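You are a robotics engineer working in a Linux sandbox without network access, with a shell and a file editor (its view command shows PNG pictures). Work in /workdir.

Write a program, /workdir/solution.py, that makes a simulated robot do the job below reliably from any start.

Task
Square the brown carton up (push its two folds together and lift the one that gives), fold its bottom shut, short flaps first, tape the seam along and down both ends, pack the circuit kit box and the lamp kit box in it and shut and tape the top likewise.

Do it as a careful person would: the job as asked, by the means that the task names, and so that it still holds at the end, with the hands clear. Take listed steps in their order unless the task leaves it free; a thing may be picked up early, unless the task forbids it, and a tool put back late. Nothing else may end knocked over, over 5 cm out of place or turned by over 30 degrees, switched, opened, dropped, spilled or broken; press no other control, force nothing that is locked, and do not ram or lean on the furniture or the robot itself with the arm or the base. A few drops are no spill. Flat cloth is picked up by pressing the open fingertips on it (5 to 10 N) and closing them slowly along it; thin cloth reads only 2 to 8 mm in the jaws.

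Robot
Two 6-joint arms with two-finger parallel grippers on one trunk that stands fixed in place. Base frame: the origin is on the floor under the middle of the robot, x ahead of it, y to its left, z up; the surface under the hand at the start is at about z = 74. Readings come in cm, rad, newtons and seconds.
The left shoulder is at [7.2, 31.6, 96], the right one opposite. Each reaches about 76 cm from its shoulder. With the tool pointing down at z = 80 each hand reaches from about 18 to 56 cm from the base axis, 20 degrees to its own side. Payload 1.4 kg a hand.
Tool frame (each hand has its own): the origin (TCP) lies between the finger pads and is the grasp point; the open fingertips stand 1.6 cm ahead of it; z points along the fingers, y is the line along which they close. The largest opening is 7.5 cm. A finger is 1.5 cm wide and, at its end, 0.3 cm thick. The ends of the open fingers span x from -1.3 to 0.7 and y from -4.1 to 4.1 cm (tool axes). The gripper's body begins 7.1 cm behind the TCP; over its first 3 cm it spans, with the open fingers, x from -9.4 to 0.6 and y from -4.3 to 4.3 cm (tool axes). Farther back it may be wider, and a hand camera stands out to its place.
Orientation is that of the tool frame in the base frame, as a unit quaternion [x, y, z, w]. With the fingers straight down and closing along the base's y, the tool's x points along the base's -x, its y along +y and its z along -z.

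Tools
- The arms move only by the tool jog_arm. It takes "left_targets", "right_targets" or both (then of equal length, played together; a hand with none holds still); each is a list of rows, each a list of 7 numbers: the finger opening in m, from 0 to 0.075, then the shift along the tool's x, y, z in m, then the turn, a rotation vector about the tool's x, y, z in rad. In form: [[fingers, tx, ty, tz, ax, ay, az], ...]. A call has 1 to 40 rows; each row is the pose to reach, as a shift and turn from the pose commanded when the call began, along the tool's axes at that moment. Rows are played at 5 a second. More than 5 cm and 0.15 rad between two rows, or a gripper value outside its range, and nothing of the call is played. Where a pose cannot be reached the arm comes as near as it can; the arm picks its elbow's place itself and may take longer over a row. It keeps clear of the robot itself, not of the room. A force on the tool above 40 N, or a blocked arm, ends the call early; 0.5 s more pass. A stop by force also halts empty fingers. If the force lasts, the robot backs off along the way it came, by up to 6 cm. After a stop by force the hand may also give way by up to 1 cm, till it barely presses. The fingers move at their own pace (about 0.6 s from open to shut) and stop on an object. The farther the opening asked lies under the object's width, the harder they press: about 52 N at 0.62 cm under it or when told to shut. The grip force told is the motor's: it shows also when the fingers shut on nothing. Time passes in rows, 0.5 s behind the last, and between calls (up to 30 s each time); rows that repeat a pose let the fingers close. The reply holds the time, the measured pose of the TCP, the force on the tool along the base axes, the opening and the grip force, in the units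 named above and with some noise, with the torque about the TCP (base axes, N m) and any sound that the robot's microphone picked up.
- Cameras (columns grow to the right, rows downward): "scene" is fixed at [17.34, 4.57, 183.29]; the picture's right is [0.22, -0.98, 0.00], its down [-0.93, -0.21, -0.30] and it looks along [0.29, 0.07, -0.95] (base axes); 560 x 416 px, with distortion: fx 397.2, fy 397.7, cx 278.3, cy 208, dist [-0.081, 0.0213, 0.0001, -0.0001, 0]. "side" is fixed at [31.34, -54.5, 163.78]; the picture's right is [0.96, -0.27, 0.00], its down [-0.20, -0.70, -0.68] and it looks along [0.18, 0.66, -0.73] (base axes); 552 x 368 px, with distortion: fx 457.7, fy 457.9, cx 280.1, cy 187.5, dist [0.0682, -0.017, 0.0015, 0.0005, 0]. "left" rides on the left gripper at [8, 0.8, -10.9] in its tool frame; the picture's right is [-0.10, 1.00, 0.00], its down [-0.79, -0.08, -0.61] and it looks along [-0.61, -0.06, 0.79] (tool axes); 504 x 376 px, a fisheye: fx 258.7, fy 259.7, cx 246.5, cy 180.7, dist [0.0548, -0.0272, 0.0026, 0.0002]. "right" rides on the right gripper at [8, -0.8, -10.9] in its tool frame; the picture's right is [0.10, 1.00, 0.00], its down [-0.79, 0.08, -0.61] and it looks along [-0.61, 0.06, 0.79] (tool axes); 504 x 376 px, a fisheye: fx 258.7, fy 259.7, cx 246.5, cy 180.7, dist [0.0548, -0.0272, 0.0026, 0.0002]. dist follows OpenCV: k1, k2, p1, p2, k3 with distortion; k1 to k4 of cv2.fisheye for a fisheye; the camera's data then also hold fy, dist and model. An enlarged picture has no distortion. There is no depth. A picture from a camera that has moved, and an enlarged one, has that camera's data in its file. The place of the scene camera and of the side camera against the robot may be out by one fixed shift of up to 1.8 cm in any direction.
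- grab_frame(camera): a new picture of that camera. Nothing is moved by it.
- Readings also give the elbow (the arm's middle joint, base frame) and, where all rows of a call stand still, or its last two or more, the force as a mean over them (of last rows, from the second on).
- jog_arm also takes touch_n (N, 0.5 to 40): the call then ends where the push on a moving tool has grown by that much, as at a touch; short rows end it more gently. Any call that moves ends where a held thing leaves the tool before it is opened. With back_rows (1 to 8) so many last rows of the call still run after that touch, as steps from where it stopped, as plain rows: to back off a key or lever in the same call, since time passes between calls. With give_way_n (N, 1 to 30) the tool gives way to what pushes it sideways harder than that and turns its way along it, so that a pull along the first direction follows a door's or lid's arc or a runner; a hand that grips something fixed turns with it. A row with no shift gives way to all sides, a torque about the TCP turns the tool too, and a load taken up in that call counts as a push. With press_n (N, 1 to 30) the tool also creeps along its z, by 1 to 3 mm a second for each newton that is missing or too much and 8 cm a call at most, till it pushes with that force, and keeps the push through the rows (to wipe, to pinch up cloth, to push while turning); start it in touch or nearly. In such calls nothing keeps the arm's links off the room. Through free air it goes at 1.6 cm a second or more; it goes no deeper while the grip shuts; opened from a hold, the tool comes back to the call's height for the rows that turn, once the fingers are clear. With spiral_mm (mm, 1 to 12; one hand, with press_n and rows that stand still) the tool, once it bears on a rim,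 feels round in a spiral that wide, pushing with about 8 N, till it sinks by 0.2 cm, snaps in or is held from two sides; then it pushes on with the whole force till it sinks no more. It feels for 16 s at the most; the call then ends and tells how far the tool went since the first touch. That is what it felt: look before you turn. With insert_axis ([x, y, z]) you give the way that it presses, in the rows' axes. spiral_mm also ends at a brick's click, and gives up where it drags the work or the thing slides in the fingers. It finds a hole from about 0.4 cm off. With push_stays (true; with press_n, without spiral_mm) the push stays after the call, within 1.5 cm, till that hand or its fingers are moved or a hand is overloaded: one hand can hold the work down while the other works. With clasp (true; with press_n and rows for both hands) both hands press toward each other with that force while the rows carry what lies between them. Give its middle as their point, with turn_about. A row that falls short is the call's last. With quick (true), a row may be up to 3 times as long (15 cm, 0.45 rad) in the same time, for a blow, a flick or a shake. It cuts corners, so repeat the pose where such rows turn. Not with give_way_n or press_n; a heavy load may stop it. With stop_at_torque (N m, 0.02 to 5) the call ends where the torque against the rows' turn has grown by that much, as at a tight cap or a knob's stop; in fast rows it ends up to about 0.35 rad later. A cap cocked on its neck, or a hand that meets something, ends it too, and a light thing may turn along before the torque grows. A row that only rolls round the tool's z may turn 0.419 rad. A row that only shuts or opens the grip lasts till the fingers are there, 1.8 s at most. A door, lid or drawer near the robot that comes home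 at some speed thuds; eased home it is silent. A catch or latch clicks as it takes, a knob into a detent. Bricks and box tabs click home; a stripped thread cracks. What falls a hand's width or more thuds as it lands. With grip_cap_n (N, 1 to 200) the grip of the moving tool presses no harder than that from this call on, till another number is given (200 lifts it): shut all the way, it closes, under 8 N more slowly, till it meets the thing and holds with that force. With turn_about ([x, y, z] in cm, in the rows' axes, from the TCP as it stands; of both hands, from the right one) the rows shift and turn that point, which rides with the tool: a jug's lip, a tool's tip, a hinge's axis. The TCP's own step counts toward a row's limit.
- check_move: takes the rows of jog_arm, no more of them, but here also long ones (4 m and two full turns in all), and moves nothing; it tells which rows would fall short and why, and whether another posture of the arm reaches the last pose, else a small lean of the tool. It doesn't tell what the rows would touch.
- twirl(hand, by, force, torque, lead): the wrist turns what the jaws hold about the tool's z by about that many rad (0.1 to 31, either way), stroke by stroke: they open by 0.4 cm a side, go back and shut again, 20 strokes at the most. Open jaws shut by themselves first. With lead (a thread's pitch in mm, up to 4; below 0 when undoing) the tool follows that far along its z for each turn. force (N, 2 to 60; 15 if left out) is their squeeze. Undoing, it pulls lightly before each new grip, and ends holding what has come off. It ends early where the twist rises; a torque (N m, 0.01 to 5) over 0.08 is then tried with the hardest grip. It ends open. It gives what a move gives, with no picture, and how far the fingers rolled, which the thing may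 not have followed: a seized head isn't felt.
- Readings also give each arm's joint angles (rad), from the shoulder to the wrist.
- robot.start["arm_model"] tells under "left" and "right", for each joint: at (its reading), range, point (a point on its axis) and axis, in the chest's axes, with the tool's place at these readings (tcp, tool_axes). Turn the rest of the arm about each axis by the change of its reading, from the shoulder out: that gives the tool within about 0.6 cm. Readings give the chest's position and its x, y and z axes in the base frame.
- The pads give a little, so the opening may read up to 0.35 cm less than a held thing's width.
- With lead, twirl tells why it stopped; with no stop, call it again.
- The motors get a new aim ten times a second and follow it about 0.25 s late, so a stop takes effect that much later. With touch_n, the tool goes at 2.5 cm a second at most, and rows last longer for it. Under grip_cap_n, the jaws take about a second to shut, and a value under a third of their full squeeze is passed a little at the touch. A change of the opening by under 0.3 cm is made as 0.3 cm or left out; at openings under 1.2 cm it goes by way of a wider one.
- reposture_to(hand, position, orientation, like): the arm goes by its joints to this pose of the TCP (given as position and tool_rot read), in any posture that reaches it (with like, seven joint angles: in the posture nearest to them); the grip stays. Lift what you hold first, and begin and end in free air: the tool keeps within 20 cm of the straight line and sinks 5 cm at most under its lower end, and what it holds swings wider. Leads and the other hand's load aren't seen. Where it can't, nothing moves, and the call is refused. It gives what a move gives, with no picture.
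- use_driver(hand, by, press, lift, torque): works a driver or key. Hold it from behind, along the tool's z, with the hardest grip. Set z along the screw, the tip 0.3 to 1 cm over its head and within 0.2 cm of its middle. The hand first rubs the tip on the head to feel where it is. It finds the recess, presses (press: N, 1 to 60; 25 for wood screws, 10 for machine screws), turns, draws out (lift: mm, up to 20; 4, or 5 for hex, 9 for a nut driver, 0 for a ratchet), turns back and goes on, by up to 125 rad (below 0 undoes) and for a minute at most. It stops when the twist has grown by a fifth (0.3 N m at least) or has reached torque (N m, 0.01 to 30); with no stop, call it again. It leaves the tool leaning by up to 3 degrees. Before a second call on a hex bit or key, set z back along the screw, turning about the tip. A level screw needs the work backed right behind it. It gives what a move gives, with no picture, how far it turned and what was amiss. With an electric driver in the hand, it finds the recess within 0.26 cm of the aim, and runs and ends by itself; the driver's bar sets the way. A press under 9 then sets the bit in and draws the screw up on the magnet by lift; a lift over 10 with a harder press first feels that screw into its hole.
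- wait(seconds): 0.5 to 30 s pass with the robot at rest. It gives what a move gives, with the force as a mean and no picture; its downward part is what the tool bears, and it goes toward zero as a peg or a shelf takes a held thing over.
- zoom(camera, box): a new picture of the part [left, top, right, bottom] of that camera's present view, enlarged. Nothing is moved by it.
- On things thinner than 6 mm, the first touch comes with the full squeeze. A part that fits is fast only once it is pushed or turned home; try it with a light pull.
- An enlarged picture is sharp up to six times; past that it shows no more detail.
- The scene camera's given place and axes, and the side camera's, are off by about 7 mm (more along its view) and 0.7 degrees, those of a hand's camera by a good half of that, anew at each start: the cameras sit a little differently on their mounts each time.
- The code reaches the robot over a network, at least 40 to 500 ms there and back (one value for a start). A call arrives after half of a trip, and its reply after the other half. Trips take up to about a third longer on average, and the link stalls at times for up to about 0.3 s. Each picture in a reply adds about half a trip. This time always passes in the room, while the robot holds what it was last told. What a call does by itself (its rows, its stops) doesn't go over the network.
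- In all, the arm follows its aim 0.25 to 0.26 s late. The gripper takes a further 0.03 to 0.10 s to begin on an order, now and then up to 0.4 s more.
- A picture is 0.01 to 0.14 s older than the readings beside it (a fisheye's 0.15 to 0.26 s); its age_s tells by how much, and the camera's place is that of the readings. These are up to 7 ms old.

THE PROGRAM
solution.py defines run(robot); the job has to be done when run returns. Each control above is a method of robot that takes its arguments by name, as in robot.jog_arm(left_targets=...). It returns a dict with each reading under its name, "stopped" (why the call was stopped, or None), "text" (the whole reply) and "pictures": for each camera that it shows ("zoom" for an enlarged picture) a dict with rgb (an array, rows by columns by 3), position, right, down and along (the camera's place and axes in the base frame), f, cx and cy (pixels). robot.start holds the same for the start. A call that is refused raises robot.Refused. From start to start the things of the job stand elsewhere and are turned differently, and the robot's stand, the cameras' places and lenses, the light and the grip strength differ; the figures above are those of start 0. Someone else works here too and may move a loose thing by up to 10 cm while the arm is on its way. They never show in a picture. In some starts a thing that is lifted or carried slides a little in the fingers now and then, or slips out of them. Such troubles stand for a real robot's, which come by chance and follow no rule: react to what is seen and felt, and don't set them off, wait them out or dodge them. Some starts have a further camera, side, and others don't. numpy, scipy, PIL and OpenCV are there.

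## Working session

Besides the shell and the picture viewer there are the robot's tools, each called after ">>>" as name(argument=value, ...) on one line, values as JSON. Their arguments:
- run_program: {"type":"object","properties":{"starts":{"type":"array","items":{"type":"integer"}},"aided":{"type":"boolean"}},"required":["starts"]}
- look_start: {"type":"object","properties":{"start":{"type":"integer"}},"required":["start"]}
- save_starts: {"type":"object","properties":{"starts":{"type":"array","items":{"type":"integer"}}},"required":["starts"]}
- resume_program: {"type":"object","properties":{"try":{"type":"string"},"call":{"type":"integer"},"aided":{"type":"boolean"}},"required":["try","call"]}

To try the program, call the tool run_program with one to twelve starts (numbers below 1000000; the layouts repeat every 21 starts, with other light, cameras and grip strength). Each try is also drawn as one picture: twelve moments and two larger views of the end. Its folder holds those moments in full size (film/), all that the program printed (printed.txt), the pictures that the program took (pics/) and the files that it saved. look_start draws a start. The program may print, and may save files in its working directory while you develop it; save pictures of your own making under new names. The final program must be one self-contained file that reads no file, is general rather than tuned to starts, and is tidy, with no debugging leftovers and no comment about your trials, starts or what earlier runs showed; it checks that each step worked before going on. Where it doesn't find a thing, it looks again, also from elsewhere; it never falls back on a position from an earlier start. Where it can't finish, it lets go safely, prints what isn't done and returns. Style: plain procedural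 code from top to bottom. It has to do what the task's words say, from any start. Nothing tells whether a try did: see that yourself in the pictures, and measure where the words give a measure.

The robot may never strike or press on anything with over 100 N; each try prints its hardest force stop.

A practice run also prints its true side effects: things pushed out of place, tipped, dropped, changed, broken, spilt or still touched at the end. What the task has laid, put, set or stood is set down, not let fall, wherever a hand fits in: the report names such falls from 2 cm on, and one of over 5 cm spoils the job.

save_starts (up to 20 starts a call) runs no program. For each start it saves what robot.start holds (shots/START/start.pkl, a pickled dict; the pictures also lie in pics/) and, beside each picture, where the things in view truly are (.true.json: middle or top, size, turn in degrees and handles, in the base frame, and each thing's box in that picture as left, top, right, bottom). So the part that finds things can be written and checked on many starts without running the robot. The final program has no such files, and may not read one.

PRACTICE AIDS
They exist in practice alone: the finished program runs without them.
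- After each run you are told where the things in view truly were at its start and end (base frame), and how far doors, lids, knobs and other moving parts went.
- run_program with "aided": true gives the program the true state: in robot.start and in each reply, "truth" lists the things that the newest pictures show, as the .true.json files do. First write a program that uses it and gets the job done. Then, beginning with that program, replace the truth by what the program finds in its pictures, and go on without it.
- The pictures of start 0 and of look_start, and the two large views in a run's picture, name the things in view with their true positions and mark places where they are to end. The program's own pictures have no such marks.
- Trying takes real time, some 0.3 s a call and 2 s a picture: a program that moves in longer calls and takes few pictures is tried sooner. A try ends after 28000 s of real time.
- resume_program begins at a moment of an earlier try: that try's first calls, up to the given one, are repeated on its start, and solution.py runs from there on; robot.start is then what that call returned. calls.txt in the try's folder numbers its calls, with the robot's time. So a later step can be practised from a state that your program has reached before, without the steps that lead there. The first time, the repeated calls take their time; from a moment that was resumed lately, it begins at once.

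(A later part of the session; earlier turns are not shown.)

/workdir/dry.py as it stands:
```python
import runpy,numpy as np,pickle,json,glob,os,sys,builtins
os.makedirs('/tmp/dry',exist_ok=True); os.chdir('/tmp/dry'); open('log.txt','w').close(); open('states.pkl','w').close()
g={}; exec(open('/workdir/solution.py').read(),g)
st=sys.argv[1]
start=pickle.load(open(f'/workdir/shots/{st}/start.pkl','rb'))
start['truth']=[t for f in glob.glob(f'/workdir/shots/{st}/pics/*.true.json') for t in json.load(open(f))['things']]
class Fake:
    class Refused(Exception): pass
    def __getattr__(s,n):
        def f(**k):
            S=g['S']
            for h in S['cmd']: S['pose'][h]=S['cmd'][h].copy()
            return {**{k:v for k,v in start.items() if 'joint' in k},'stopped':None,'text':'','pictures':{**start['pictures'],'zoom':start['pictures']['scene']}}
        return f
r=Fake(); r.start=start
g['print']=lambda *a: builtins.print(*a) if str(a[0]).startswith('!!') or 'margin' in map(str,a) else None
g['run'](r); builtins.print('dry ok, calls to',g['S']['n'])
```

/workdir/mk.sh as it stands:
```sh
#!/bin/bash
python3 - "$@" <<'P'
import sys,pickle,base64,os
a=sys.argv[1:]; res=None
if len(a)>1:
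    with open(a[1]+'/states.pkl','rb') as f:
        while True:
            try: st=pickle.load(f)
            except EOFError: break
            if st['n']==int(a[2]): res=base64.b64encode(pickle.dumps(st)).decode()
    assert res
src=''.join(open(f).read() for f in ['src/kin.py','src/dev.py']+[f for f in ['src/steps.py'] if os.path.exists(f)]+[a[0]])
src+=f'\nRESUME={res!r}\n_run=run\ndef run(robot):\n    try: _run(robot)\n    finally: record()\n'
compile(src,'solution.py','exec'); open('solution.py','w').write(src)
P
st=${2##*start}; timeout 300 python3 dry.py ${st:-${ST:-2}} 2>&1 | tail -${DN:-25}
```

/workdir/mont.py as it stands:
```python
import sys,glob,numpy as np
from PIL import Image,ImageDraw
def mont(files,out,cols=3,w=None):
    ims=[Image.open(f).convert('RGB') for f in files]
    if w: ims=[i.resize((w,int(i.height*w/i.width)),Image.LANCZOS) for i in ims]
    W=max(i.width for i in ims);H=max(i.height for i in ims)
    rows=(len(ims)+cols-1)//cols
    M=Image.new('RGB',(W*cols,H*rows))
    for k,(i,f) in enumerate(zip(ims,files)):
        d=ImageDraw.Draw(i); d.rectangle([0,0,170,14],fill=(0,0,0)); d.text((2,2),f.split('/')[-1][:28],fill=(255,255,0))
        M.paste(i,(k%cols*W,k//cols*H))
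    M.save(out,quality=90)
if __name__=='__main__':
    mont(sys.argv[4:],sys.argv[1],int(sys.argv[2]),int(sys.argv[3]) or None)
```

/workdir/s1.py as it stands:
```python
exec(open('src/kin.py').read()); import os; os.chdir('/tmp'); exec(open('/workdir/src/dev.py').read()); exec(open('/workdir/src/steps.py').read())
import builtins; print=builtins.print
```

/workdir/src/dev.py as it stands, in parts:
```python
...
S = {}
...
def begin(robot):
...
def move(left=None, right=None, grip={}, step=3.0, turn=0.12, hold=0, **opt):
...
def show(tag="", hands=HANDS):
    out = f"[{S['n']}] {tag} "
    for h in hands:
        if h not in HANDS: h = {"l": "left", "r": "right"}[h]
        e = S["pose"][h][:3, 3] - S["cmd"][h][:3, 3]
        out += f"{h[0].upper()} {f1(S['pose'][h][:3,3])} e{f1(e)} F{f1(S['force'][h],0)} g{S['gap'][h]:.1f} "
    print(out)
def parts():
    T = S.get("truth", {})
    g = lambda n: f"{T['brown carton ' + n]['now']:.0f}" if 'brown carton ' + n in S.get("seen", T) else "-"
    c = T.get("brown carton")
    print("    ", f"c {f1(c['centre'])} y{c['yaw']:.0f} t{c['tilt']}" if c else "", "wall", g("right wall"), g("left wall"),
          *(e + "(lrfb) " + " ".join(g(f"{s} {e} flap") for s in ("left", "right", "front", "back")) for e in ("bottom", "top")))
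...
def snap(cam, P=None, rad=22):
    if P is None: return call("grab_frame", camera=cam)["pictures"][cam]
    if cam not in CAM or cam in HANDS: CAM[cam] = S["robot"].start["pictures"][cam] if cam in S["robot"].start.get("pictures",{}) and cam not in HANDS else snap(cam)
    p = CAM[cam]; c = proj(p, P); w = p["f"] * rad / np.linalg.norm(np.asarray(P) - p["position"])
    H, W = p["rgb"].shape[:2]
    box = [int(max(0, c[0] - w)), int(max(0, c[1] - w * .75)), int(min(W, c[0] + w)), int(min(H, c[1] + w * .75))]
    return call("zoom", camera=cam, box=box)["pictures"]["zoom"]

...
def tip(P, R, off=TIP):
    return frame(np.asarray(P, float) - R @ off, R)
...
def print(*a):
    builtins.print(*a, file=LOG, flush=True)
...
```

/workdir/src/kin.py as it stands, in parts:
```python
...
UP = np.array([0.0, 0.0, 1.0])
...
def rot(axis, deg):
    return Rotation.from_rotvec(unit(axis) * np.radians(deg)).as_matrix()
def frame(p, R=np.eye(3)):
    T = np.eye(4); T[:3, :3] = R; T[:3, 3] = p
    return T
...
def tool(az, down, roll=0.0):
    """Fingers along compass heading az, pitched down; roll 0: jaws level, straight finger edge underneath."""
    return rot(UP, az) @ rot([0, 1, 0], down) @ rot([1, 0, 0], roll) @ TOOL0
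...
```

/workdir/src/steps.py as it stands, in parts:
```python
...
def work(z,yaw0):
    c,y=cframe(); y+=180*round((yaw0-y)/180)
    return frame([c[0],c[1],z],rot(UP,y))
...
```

View /workdir/v/a.jpg

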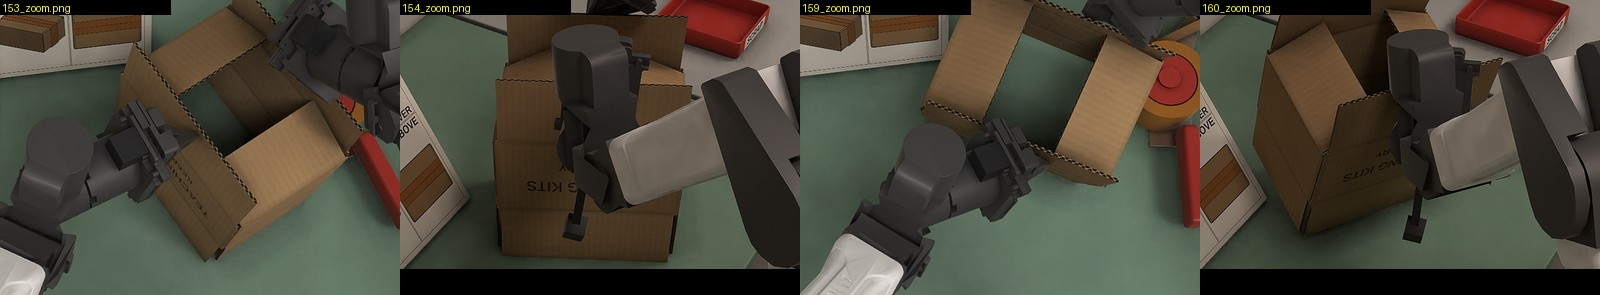

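```bash
cd /workdir
cat > e16.py <<'E'
def run(robot):
    begin(robot); snap('scene'); S['truth']['brown carton'].update(centre=[33.4,-.6,86.6],yaw=-93); S['truth']['brown carton back wall'].update(centre=[48.7,-1.9,86.6])
    W=work(91.8,270)
    def A(s,h,b,g,x0=4): return W@tip([s,7.45-x0,h],rot([1,0,0],b)@tool(180,60),np.array([.6,g/2+.15,1.6]))
    def B(s,y,h,p=55): return W@tip([s,y,h],tool(8,p),np.array([.6,0,1.6]))
    print(A(6,0,15,7.5)[:3].round(2))
    move(left=[B(-9,-2,6),B(-6,-2,4)],right=[A(13,5,15,7.5),A(7,4,15,7.5)],grip={'right':7.5},hold=1); parts()
    move(left=B(-6,-2,-1.6),right=A(6,-.8,15,7.5),step=1,hold=2); show('down'); parts(); snap('side',W[:3,3],22)
    for b,g in ((25,6.3),(35,5),(45,3.4),(48,2.6)):
        move(right=A(6,-.8,b,g),grip={'right':g},turn=.06,hold=2); show(f'b{b}'); parts()
    snap('scene',W[:3,3],22); snap('side',W[:3,3],22)
    def F(a,r=5.5): a=np.radians(a); return B(-4,7.6-r*np.sin(a)+.4*np.cos(a),.2+r*np.cos(a)+.4*np.sin(a)-.6)
    move(left=[B(-8,-2,4),B(-6,0,8),frame(UP*3.5)@F(48)],hold=1); parts()
    move(left=F(52),step=1,hold=2); show('took'); parts()
    move(right=[A(8,.5,48,4),A(14,2.5,48,4),A(15,6,40,4)],grip={'right':4},step=1.5,hold=1); show('out'); parts()
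    move(left=[F(a) for a in (60,70,80,90,95)],step=.6,hold=2); show('shut'); parts(); snap('side',W[:3,3],22)
    move(left=[F(a) for a in (80,60,45)]+[frame(UP*5)@F(40)],step=1,hold=2); show('free'); parts(); snap('scene',W[:3,3],22); snap('side',W[:3,3],22)
E
./mk.sh e16.py runs/023_start2 100; python3 - <<'P'
exec(open('/workdir/s1.py').read())
R=rot([1,0,0],15)@tool(180,60); print(R)
P
```

```text
dry ok, calls to 118
[[ 0.87 -0.   -0.5 ]
 [ 0.13 -0.97  0.22]
 [-0.48 -0.26 -0.84]]
```

```bash
cd /workdir && ls && cat e16.py
```

```text
dry.py
e1.py
e10.py
e11.py
e12.py
e13.py
e14.py
e15.py
e16.py
e2.py
e3.py
e4.py
e5.py
e6.py
e7.py
e8.py
e9.py
fkcheck.py
last.sh
lay.py
mk.sh
mont.py
pics
rect.py
runs
s1.py
sheet.py
shots
solution.py
src
start0
top.py
v
def run(robot):
    begin(robot); snap('scene'); S['truth']['brown carton'].update(centre=[33.4,-.6,86.6],yaw=-93); S['truth']['brown carton back wall'].update(centre=[48.7,-1.9,86.6])
    W=work(91.8,270)
    def A(s,h,b,g,x0=4): return W@tip([s,7.45-x0,h],rot([1,0,0],b)@tool(180,60),np.array([.6,g/2+.15,1.6]))
    def B(s,y,h,p=55): return W@tip([s,y,h],tool(8,p),np.array([.6,0,1.6]))
    print(A(6,0,15,7.5)[:3].round(2))
    move(left=[B(-9,-2,6),B(-6,-2,4)],right=[A(13,5,15,7.5),A(7,4,15,7.5)],grip={'right':7.5},hold=1); parts()
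    move(left=B(-6,-2,-1.6),right=A(6,-.8,15,7.5),step=1,hold=2); show('down'); parts(); snap('side',W[:3,3],22)
    for b,g in ((25,6.3),(35,5),(45,3.4),(48,2.6)):
        move(right=A(6,-.8,b,g),grip={'right':g},turn=.06,hold=2); show(f'b{b}'); parts()
    snap('scene',W[:3,3],22); snap('side',W[:3,3],22)
    def F(a,r=5.5): a=np.radians(a); return B(-4,7.6-r*np.sin(a)+.4*np.cos(a),.2+r*np.cos(a)+.4*np.sin(a)-.6)
    move(left=[B(-8,-2,4),B(-6,0,8),frame(UP*3.5)@F(48)],hold=1); parts()
    move(left=F(52),step=1,hold=2); show('took'); parts()
    move(right=[A(8,.5,48,4),A(14,2.5,48,4),A(15,6,40,4)],grip={'right':4},step=1.5,hold=1); show('out'); parts()
    move(left=[F(a) for a in (60,70,80,90,95)],step=.6,hold=2); show('shut'); parts(); snap('side',W[:3,3],22)
    move(left=[F(a) for a in (80,60,45)]+[frame(UP*5)@F(40)],step=1,hold=2); show('free'); parts(); snap('scene',W[:3,3],22); snap('side',W[:3,3],22)
```

```bash
cd /workdir && cat src/kin.py src/dev.py src/steps.py && cat mk.sh last.sh
```

```text
import numpy as np
from scipy.spatial.transform import Rotation
np.set_printoptions(precision=2, suppress=True, linewidth=150)
UP = np.array([0.0, 0.0, 1.0])
BASE = {"left": np.array([6.0, 30.0, 96.0]), "right": np.array([6.0, -30.0, 96.0])}
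WRIST = np.array([-4.4, 0.0, -16.63])
TOOL0 = np.array([[0.0, 0, 1], [0, 1, 0], [-1, 0, 0]])
LOW = np.array([-2.58, -1.536, 0.035, -1.536, -1.536, -2.059])
HIGH = np.array([2.58, 2.059, 3.054, 1.536, 1.536, 2.059])
def unit(v):
    v = np.asarray(v, float)
    return v / np.linalg.norm(v)
def rot(axis, deg):
    return Rotation.from_rotvec(unit(axis) * np.radians(deg)).as_matrix()
def frame(p, R=np.eye(3)):
    T = np.eye(4); T[:3, :3] = R; T[:3, 3] = p
    return T
def at(T, p):
    return np.asarray(p, float) @ T[:3, :3].T + T[:3, 3]
def inv(T):
    return np.linalg.inv(T)
def aim(z, x=None, y=None):
    z = unit(z)
    if x is None:
        x = np.cross(y, z)
    x = unit(np.asarray(x, float) - np.dot(x, z) * z)
    return np.column_stack([x, np.cross(z, x), z])
def heading(az, down):
    a, d = np.radians(az), np.radians(down)
    return np.array([np.cos(a) * np.cos(d), np.sin(a) * np.cos(d), -np.sin(d)])
def tool(az, down, roll=0.0):
    """Fingers along compass heading az, pitched down; roll 0: jaws level, straight finger edge underneath."""
    return rot(UP, az) @ rot([0, 1, 0], down) @ rot([1, 0, 0], roll) @ TOOL0
def joints(hand, T):
    R = T[:3, :3]
    w = at(T, WRIST) - BASE[hand]
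    a1 = np.arctan2(w[1], w[0])
    c, s = np.cos(a1), np.sin(a1)
    M = np.array([[c, s, 0], [-s, c, 0], [0, 0, 1]]) @ R @ TOOL0.T
    a5 = np.arcsin(np.clip(M[1, 0], -1, 1))
    pitch = np.arctan2(-M[2, 0], M[0, 0])
    a6 = np.arctan2(-M[1, 2], M[1, 1])
    r = np.hypot(w[0], w[1]) - 2.0 - 7.4 * np.cos(pitch)
    h = w[2] + 7.4 * np.sin(pitch)
    d = np.hypot(r, h)
    l1, l2 = 26.4, 25.22
    bend = np.arccos(np.clip((d * d - l1 * l1 - l2 * l2) / (2 * l1 * l2), -1, 1))
    a2 = np.arctan2(r, h) - np.arctan2(l2 * np.sin(bend), l1 + l2 * np.cos(bend))
    a3 = bend + np.arctan2(6.0, 24.5)
    a4 = (pitch - (a2 + a3 - np.pi / 2) + np.pi) % (2 * np.pi) - np.pi
    return np.array([a1, a2, a3, a4, a5, a6]), l1 + l2 - d
def margin(hand, T):
    """Room to the nearest joint limit in degrees; a centimetre of spare reach counts as 5."""
    q, spare = joints(hand, T)
    return min(np.degrees(min((q - LOW).min(), (HIGH - q).min())), 5 * spare)
def blend(A, B, s):
    v = Rotation.from_matrix(A[:3, :3].T @ B[:3, :3]).as_rotvec()
    return frame(A[:3, 3] + s * (B[:3, 3] - A[:3, 3]), A[:3, :3] @ Rotation.from_rotvec(s * v).as_matrix())
def apart(A, B):
    return np.linalg.norm(A[:3, 3] - B[:3, 3]), Rotation.from_matrix(A[:3, :3].T @ B[:3, :3]).magnitude()
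import time, pickle
from PIL import Image
S = {}
HANDS = ("left", "right")
def note(r):
    if "left_position" in r or "right_position" in r:
        for h in HANDS:
            if h + "_position" in r:
                S["pose"][h] = frame(r[h + "_position"], Rotation.from_quat(r[h + "_tool_rot"]).as_matrix())
                S["force"][h] = np.array(r[h + "_force"]); S["gap"][h] = r[h + "_finger_gap"]
    if "truth" in r:
        S.setdefault("truth", {}).update({t["name"]: t for t in r["truth"]}); S["seen"] = {t["name"] for t in r["truth"]}
    S["last"] = r
    return r
def begin(robot):
    S.update(robot=robot, pose={}, force={}, gap={}, n=0)
    note(robot.start)
    S["cmd"] = {h: S["pose"][h].copy() for h in HANDS}
    S["grip"] = {h: 7.5 if S["gap"][h] > 7.2 else S["gap"][h] for h in HANDS}
    S["mem"] = {}
    if RESUME:
        import base64
        S.update(pickle.loads(base64.b64decode(RESUME)))
        CAM.update(S.get("cams", {}))
def record():
    with open("states.pkl", "ab") as f:
        pickle.dump({**{k: S[k] for k in ("n", "cmd", "grip", "mem", "truth") if k in S}, "cams": {c: {**p, "rgb": np.zeros(p["rgb"].shape[:2] + (0,))} for c, p in CAM.items()}}, f)
def call(name, **kw):
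    record()
    S["n"] += 1
    return note(getattr(S["robot"], name)(**kw))
def move(left=None, right=None, grip={}, step=3.0, turn=0.12, hold=0, **opt):
    ways = {h: (w if isinstance(w, list) else [w]) for h, w in (("left", left), ("right", right)) if w is not None}
    for h in grip:
        ways.setdefault(h, [S["cmd"][h]])
    n = max(len(w) for w in ways.values())
    ways = {h: [S["cmd"][h]] + w + [w[-1]] * (n - len(w)) for h, w in ways.items()}
    S["grip"].update(grip)
    path = {h: [] for h in ways}
    for i in range(n):
        k = 1
        for h, w in ways.items():
            d, a = apart(w[i], w[i + 1])
            k = max(k, int(np.ceil(d / step)), int(np.ceil(a / turn)))
        for h, w in ways.items():
            path[h] += [blend(w[i], w[i + 1], (j + 1) / k) for j in range(k)]
    for h in path:
        path[h] += [path[h][-1]] * hold
        m = min(margin(h, T) for T in path[h])
        c = min(clear(h, T, S["grip"][h]) for T in path[h])
        if m < 3 or c < -1.2: print(f"!! [{S['n']}] {h} margin {m:.1f} clear {c:.1f}", np.degrees(joints(h, min(path[h], key=lambda T: margin(h, T)))[0]).round())
    first = dict(S["cmd"])
    pl, pr = (path.get(h, [S["cmd"][h]] * len(next(iter(path.values())))) for h in HANDS)
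    g = min(handgap(a, b, S["grip"]["left"], S["grip"]["right"]) for a, b in zip(pl, pr))
    if g < 0.5: print(f"!! [{S['n']}] hands {g:.1f}")
    total = len(next(iter(path.values())))
    for i in range(0, total, 40):
        kw = dict(opt)
        for h in path:
            rows = []
            for T in path[h][i:i + 40]:
                D = inv(S["cmd"][h]) @ T
                rows.append([S["grip"][h] / 100] + list(D[:3, 3] / 100) + list(Rotation.from_matrix(D[:3, :3]).as_rotvec()))
            kw[h + "_targets"] = [[float(x) for x in row] for row in rows]
        r = call("jog_arm", **kw)
        for h in path:
            S["cmd"][h] = path[h][i:i + 40][-1]
        if r["stopped"]:
            if "as was asked" not in r["stopped"]: print("STOP", r["stopped"][:90])
            for h in path:
                pts = ([first[h]] + path[h])[i:i + 41]
                fine = [blend(a, b, s) for a, b in zip(pts, pts[1:]) for s in np.linspace(0, 1, 11)] + [blend(pts[0], pts[1], s) for s in np.linspace(-6, 0, 31)]
                S["cmd"][h] = min(fine, key=lambda T: np.dot(apart(T, S["pose"][h]), [1, 10]))
                if "measured one" in r["stopped"]: S["cmd"][h] = S["pose"][h].copy()
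            break
    return r
def f1(v, n=1): return ",".join(f"{x:.{n}f}" for x in v)
def show(tag="", hands=HANDS):
    out = f"[{S['n']}] {tag} "
    for h in hands:
        if h not in HANDS: h = {"l": "left", "r": "right"}[h]
        e = S["pose"][h][:3, 3] - S["cmd"][h][:3, 3]
        out += f"{h[0].upper()} {f1(S['pose'][h][:3,3])} e{f1(e)} F{f1(S['force'][h],0)} g{S['gap'][h]:.1f} "
    print(out)
def parts():
    T = S.get("truth", {})
    g = lambda n: f"{T['brown carton ' + n]['now']:.0f}" if 'brown carton ' + n in S.get("seen", T) else "-"
    c = T.get("brown carton")
    print("    ", f"c {f1(c['centre'])} y{c['yaw']:.0f} t{c['tilt']}" if c else "", "wall", g("right wall"), g("left wall"),
          *(e + "(lrfb) " + " ".join(g(f"{s} {e} flap") for s in ("left", "right", "front", "back")) for e in ("bottom", "top")))
def shift(h, d):
    return frame(d) @ S["cmd"][h]
def proj(p, P):
    d = np.asarray(P, float) - p["position"]
    return np.array([p["cx"] + p["f"] * (d @ p["right"]) / (d @ p["along"]), p["cy"] + p["f"] * (d @ p["down"]) / (d @ p["along"])])
CAM = {}
def snap(cam, P=None, rad=22):
    if P is None: return call("grab_frame", camera=cam)["pictures"][cam]
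    if cam not in CAM or cam in HANDS: CAM[cam] = S["robot"].start["pictures"][cam] if cam in S["robot"].start.get("pictures",{}) and cam not in HANDS else snap(cam)
    p = CAM[cam]; c = proj(p, P); w = p["f"] * rad / np.linalg.norm(np.asarray(P) - p["position"])
    H, W = p["rgb"].shape[:2]
    box = [int(max(0, c[0] - w)), int(max(0, c[1] - w * .75)), int(min(W, c[0] + w)), int(min(H, c[1] + w * .75))]
    return call("zoom", camera=cam, box=box)["pictures"]["zoom"]

TIP = np.array([-0.3, 0, 1.6])
def tip(P, R, off=TIP):
    return frame(np.asarray(P, float) - R @ off, R)
import builtins
LOG = open("log.txt", "a")
def print(*a):
    builtins.print(*a, file=LOG, flush=True)
def save(name="state"):
    pickle.dump({k: S[k] for k in S if k not in ("robot", "last")}, open(name + ".pkl", "wb"))
def cam_pose(hand, eye, target, roll=0.0):
    s = 1 if hand == "left" else -1
    along = unit([-0.61, -0.06 * s, 0.79]); right = unit([-0.1 * s, 1, 0]); right = unit(right - (right @ along) * along)
    C = frame([8, 0.8 * s, -10.9], np.column_stack([right, np.cross(along, right), along]))
    z = unit(np.asarray(target, float) - eye); x = unit(np.cross(UP, z))
    W = frame(eye, np.column_stack([x, np.cross(z, x), z]) @ rot([0, 0, 1], roll))
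    return W @ inv(C)
def touch(h, d, n=13, step=0.2, back=0.1):
    r = move(**{h: shift(h, d)}, step=step, touch_n=n)
    hit = bool(r["stopped"])
    if hit and back: move(**{h: shift(h, -back * unit(d))}, hold=1)
    return hit
def wall():
    T = S["truth"]
    return [T[n]["now"] for n in ("brown carton right wall", "brown carton left wall") if n in T], T.get("brown carton", {}).get("tilt")
def qread(h, r=None):
    q = np.array((r or S["last"])[h + "_joint angles"])[[0, 1, 3, 4, 5, 6]]
    s = 1 if h == "right" else -1
    return np.array([s * q[0], q[1], q[2], q[3], -s * (q[4] - np.pi / 2), s * q[5]])
def chain(h, q):
    R1 = rot(UP, np.degrees(q[0])); ay = R1[:, 1]
    p1 = BASE[h]; p2 = p1 + 2 * R1[:, 0]
    R2 = R1 @ rot([0, 1, 0], np.degrees(q[1])); p3 = p2 + R2 @ [0, 0, 26.4]
    R3 = R2 @ rot([0, 1, 0], np.degrees(q[2]) - 90); p4 = p3 + R3 @ [24.5, 0, 6]
    R4 = R3 @ rot([0, 1, 0], np.degrees(q[3])); p5 = p4 + R4 @ [7.4, 0, 0]
    R5 = R4 @ rot(UP, np.degrees(q[4])); R = R5 @ rot([1, 0, 0], np.degrees(q[5])) @ TOOL0
    return [p1, p2, p3, p4, p5, p5], [UP, ay, ay, ay, R4[:, 2], R5[:, 0]], frame(p5 - R @ WRIST, R)
def jshow(tag, h):
    r = S["last"]; q = qread(h); P, A, T = chain(h, q)
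    F = np.array(r[h + "_force"]); M = np.array(r[h + "_ft_torque"])
    tau = [a @ (M + np.cross(T[:3, 3] - p, F) / 100) for p, a in zip(P, A)]
    print(f"[{S['n']}] {tag} {h[0]} z{T[2,3]:.2f} e{f1(S['pose'][h][:3,3]-S['cmd'][h][:3,3])} dq {f1(np.degrees(q - joints(h, S['cmd'][h])[0]))} tau {f1(tau)} F{f1(F,0)}")
def balls(h, T, gap):
    out = []
    for s in (-1, 1):
        for x, z, r in ((-0.3, 1.0, .6), (-0.6, -0.5, .8), (-0.3, -2.5, .9), (-2.2, -2.5, .9), (-0.5, -5, 1.1), (-3, -5, 1.1), (-5, -5.5, 1.1), (-8.3, -7.3, 1.1), (-4.4, -7.3, 1.1), (-0.5, -7.3, 1.1)):
            out.append([x, s * (gap / 2 + r - .4), z, r])
    out += [[x, y, -8.8, 1.5] for x in (-8, -4.4, -0.8) for y in (-2.9, 0, 2.9)]
    out += [[-4.4, 0, z, 3.2] for z in (-12, -16, -19.5)]
    yc = 0.8 if h == "left" else -0.8
    out += [[2, yc, -11.3, .7], [5, yc, -11.3, .7], [8.6, yc, -11.4, 1.7]]
    out = np.array(out); out[:, :3] = at(T, out[:, :3])
    P, A, _ = chain(h, joints(h, T)[0])
    arm = [[*(P[4] + 6 * A[4]), 3.5], [*P[3], 4.0]] + [[*(P[3] + s * (P[2] - P[3])), 3.8] for s in (.25, .5, .75, 1)]
    return np.vstack([out, arm])
def gap_to(B, box, half):
    q = np.abs(at(inv(box), B[:, :3])) - half
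    return np.linalg.norm(np.maximum(q, 0), axis=1) + np.minimum(q.max(1), 0) - B[:, 3]
def resync(h, T=None):
    T = S["cmd"][h] if T is None else T
    call("reposture_to", hand=h, position=[float(x) for x in T[:3, 3]], orientation=[float(x) for x in Rotation.from_matrix(T[:3, :3]).as_quat()])
    S["cmd"][h] = T.copy()
def land(h, depth=4, back=0.0):
    for _ in range(4):
        hit = touch(h, [0, 0, -depth], n=12, back=0)
        move(**{h: shift(h, [0, 0, -.15])}, hold=3)
        if S["force"][h][2] > 7: break
    z = S["pose"][h][2, 3]
    return z
def settle(want, n=3, tol=0.08):
    for _ in range(n):
        err = {h: np.asarray(p) - S["pose"][h][:3, 3] for h, p in want.items()}
        if max(np.abs(e).max() for e in err.values()) < tol: break
        move(**{h: shift(h, e) for h, e in err.items()}, step=.5, hold=2)
def carton():
    c=S['truth']['brown carton']; return frame(c['centre'],rot(UP,c['yaw']))
def ang(n): return S['truth']['brown carton '+n]['now']
def handgap(L,R,gl=0,gr=0):
    A,B=balls('left',L,gl),balls('right',R,gr)
    return (np.linalg.norm(A[:,None,:3]-B[None,:,:3],axis=2)-A[:,None,3]-B[None,:,3]).min()
def check(h,Ts):
    rows=[]
    for T in Ts:
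        D=inv(S['cmd'][h])@T; rows.append([float(x) for x in [S['grip'][h]/100]+list(D[:3,3]/100)+list(Rotation.from_matrix(D[:3,:3]).as_rotvec())])
    return S['robot'].check_move(**{h+'_targets':rows})
BEAM=(frame([3,0,85]),np.array([13.5,44,4.5]))
def thing(n):
    t=S['truth'][n]; return frame(t['centre'],rot(UP,t['yaw'])),np.array(t['size'])/2
def clear(h,T,gap,obst=()):
    B=balls(h,T,gap)
    return min([(B[:,2]-B[:,3]-74).min()]+[gap_to(B,*o).min() for o in [BEAM,*obst]])
def report(tag,h,Ts,gap=0,obst=()):
    print(tag,h[0],'margin',round(min(margin(h,T) for T in Ts)),'clear',round(min(clear(h,T,gap,obst) for T in Ts),1))
def clasp_pose(h,c,u,psi,out,tau=35):
    n=-u if h=='right' else u
    f=np.cross(UP,u)*np.cos(np.radians(psi))-UP*np.sin(np.radians(psi)); t=np.radians(tau)
    return tip(c-n*out,aim(n*np.cos(t)+f*np.sin(t),x=f*np.cos(t)-n*np.sin(t)),np.array([-1.0,0,1.6]))
def both(c,u,psi,out,tau=35): return {h:clasp_pose(h,c,u,psi,out,tau) for h in HANDS}
def ways(L): return {h:[p[h] for p in L] for h in HANDS}
def gun_at(W,s,h,lean,side=0):
    l=np.radians(lean)
    return W@frame([s,side,h],aim([0,1,0],x=[-np.sin(l),0,-np.cos(l)]))
def gun_grasp(p,flip=0,along=-19.5): return frame([along,3.6,0],tool(0,p,180*flip))
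def cframe():
    a,b=S['truth']['brown carton'],S['truth']['brown carton back wall']
    return (np.array(a['centre'])+b['centre'])/2,a['yaw']
def work(z,yaw0):
    c,y=cframe(); y+=180*round((yaw0-y)/180)
    return frame([c[0],c[1],z],rot(UP,y))
def flap_tip(W,side,a,r,s,R,off=.4):
    a=np.radians(a)
    return tip(at(W,[s,side*(7.6-r*np.sin(a)+off*np.cos(a)),-.2+r*np.cos(a)+off*np.sin(a)]),R,np.array([.5,0,1.6]))
#!/bin/bash
python3 - "$@" <<'P'
import sys,pickle,base64,os
a=sys.argv[1:]; res=None
if len(a)>1:
    with open(a[1]+'/states.pkl','rb') as f:
        while True:
            try: st=pickle.load(f)
            except EOFError: break
            if st['n']==int(a[2]): res=base64.b64encode(pickle.dumps(st)).decode()
    assert res
src=''.join(open(f).read() for f in ['src/kin.py','src/dev.py']+[f for f in ['src/steps.py'] if os.path.exists(f)]+[a[0]])
src+=f'\nRESUME={res!r}\n_run=run\ndef run(robot):\n    try: _run(robot)\n    finally: record()\n'
compile(src,'solution.py','exec'); open('solution.py','w').write(src)
P
st=${2##*start}; timeout 300 python3 dry.py ${st:-${ST:-2}} 2>&1 | tail -${DN:-25}
#!/bin/bash
d=$(ls -d runs/* | tail -1); echo $d; cat $d/log.txt $d/printed.txt 2>/dev/null; tail -1 $d/calls.txt
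python3 mont.py v/a.jpg ${1:-3} ${2:-480} $(ls $d/pics/*zoom.png | tail -${3:-6})
```

>>> resume_program(try="runs/023_start2", call=100, aided=true)

```text
start 2: the program ran to its end; ended at 219 s after 18 calls; force stops 0; side effects: none; picture: runs/026_start2/film.png
truly, at the start (base frame, cm): brown carton middle [48.0, 4.7, 74.2], turned -104.0 degrees; circuit kit box middle [49.1, 32.3, 77.2], turned 18.0 degrees; brown carton inside top [43.6, 5.8, 81.8], turned -104.0 degrees; lamp kit box middle [45.8, 46.6, 77.2], turned -130.0 degrees; red tape gun middle [54.0, -29.7, 76.9], turned 16.0 degrees; brown carton right bottom flap middle [35.2, -11.1, 74.4], turned to -0.0 degrees (shut 90.0, open 0.0); brown carton right wall middle [43.4, -13.2, 74.4], turned to 2.0 degrees (shut 90.0, open 0.0); brown carton back bottom flap middle [35.7, -7.6, 75.1], turned to 0.0 degrees (shut 90.0, open 0.0); brown carton back wall middle [44.3, -9.8, 75.1], turned to 178.0 degrees (shut 90.0, open 0.0); brown carton back top flap middle [52.9, -12.0, 75.1], turned to 0.0 degrees (shut 90.0, open 0.0); scrap tray middle [56.5, -63.0, 75.5], turned -90.0 degrees
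truly, at the end (base frame, cm): brown carton middle [26.9, -2.5, 86.2], turned -84.0 degrees; circuit kit box middle [49.1, 32.3, 77.2], turned 18.0 degrees; brown carton inside top [34.4, -1.6, 90.9], turned -84.0 degrees; lamp kit box middle [45.8, 46.6, 77.2], turned -130.0 degrees; brown carton back bottom flap middle [41.0, -1.4, 95.4], turned to 13.4 degrees (shut 90.0, open 0.0); brown carton right bottom flap middle [35.3, -9.2, 91.4], turned to 86.4 degrees (shut 90.0, open 0.0); brown carton left bottom flap middle [33.4, 5.6, 92.4], turned to 70.1 degrees (shut 90.0, open 0.0); brown carton right wall middle [35.8, -13.0, 86.5], turned to 87.9 degrees (shut 90.0, open 0.0); brown carton back wall middle [42.2, -1.3, 86.7], turned to 92.1 degrees (shut 90.0, open 0.0); brown carton front bottom flap middle [26.5, -2.5, 95.1], turned to -1.1 degrees (shut 90.0, open 0.0); brown carton left wall middle [33.3, 9.2, 86.4], turned to 87.9 degrees (shut 90.0, open 0.0); brown carton right top flap middle [36.1, -13.0, 78.0], turned to 0.6 degrees (shut 90.0, open 0.0); brown carton back top flap middle [42.5, -1.3, 77.8], turned to -0.5 degrees (shut 90.0, open 0.0); brown carton left top flap middle [33.6, 9.2, 77.9], turned to 0.0 degrees (shut 90.0, open 0.0); red tape gun middle [54.0, -30.1, 76.9], turned 17.0 degrees; brown carton front top flap middle [27.3, -2.5, 77.3], turned to 1.3 degrees (shut 90.0, open 0.0)
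truly, parts that move: brown carton right bottom flap turns from 90 (shut) to 0 (open) degrees: -0 at the start, -0 to 96.9 on the way, 86.4 at the end; brown carton right wall turns from 90 (shut) to 0 (open) degrees: 2 at the start, 2 to 92.4 on the way, 87.9 at the end; brown carton back bottom flap turns from 90 (shut) to 0 (open) degrees: 0 at the start, -1.4 to 29.5 on the way, 13.4 at the end; brown carton back wall turns from 90 (shut) to 0 (open) degrees: 178 at the start, 87.6 to 178 on the way, 92.1 at the end; brown carton back top flap turns from 90 (shut) to 0 (open) degrees: 0 at the start, -0.5 to 1.6 on the way, -0.5 at the end; brown carton left bottom flap turns from 90 (shut) to 0 (open) degrees: 62.9 at the start, 62.9 to 90.9 on the way, 70.1 at the end; brown carton left wall turns from 90 (shut) to 0 (open) degrees: 88.1 at the start, 87.9 to 92.4 on the way, 87.9 at the end; brown carton front bottom flap turns from 90 (shut) to 0 (open) degrees: -1.1 at the start, -1.1 to -1.1 on the way, -1.1 at the end
```

```bash
cd /workdir && ./last.sh 3 480 6
```

```text
runs/026_start2
[[ 0.08 -0.96  0.25 47.49]
 [-0.87  0.05  0.49 -7.88]
 [-0.48 -0.26 -0.84 94.44]]
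     c 33.4,-0.6,86.6 y-93 t90 wall 88 88 bottom(lrfb) 63 69 -1 -1 top(lrfb) 0 0 -0 2
[103] down L 39.1,5.5,92.2 e-0.2,0.2,0.4 F0,1,3 g0.0 R 47.5,-7.9,93.3 e-0.0,-0.0,-0.3 F-0,-1,3 g7.5 
     c 33.4,-0.6,86.6 y-93 t90 wall 88 88 bottom(lrfb) 91 94 -1 -1 top(lrfb) 0 0 -0 2
[105] b25 L 39.2,5.5,92.2 e-0.1,0.2,0.4 F-1,0,3 g0.0 R 46.6,-7.8,93.3 e0.1,0.1,-0.6 F5,2,1 g6.3 
     c 32.7,-0.5,86.6 y-97 t90 wall 91 91 bottom(lrfb) 91 97 -1 2 top(lrfb) 0 0 -0 1
[106] b35 L 39.1,5.4,92.2 e-0.2,0.1,0.4 F-1,1,3 g0.0 R 45.9,-8.0,93.5 e0.5,-0.2,-0.4 F6,1,1 g5.0 
     c 31.6,0.0,86.6 y-102 t90 wall 92 92 bottom(lrfb) 91 95 -1 7 top(lrfb) 0 0 2 1
[107] b45 L 39.0,5.3,92.2 e-0.3,0.1,0.4 F-1,0,3 g0.0 R 45.2,-7.8,93.8 e0.9,-0.1,0.2 F7,2,2 g3.4 
     c 30.9,0.1,86.6 y-102 t90 wall 92 92 bottom(lrfb) 91 85 -1 20 top(lrfb) 0 0 5 -0
STOP stopped in row 3 (right hand): the held thing left the tool; the commanded pose is now the
[108] b48 L 39.1,5.3,92.3 e-0.2,0.1,0.4 F-0,1,1 g0.0 R 44.8,-7.6,93.7 e0.0,0.0,0.0 F0,1,0 g2.5 
     c 31.0,0.0,86.6 y-101 t90 wall 92 92 bottom(lrfb) 91 84 -1 29 top(lrfb) 0 0 4 -0
     c 31.0,0.0,86.6 y-100 t90 wall 92 92 bottom(lrfb) 88 84 -1 29 top(lrfb) 0 0 3 -0
[112] took L 45.1,3.0,97.2 e0.3,0.0,0.5 F5,-2,3 g0.0 R 44.8,-7.6,93.7 e-0.0,0.0,-0.0 F-0,-1,0 g2.5 
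     c 30.9,0.0,86.6 y-100 t90 wall 91 91 bottom(lrfb) 87 84 -1 30 top(lrfb) 0 0 3 -0
[113] out L 45.0,3.0,97.2 e0.3,0.0,0.4 F4,-0,2 g0.0 R 44.4,-16.7,100.6 e0.2,-0.0,0.1 F-4,-0,-2 g4.0 
     c 29.3,-1.8,86.6 y-90 t90 wall 88 88 bottom(lrfb) 71 87 -1 14 top(lrfb) 0 0 1 -0
[114] shut L 43.3,3.2,93.8 e-0.0,0.1,0.8 F6,0,9 g0.0 R 44.3,-16.8,100.5 e0.0,-0.0,0.0 F-4,1,-2 g4.0 
     c 27.0,-2.5,86.2 y-84 t88 wall 88 88 bottom(lrfb) 70 86 -1 14 top(lrfb) 0 1 1 -0
[116] free L 45.5,3.3,102.8 e-0.0,0.4,0.3 F-8,4,-5 g0.0 R 44.3,-16.8,100.5 e0.1,-0.0,0.1 F-2,1,-1 g4.0 
     c 26.9,-2.5,86.2 y-84 t88 wall 88 88 bottom(lrfb) 70 86 -1 13 top(lrfb) 0 1 1 -0
118 218.8 s zoom
```

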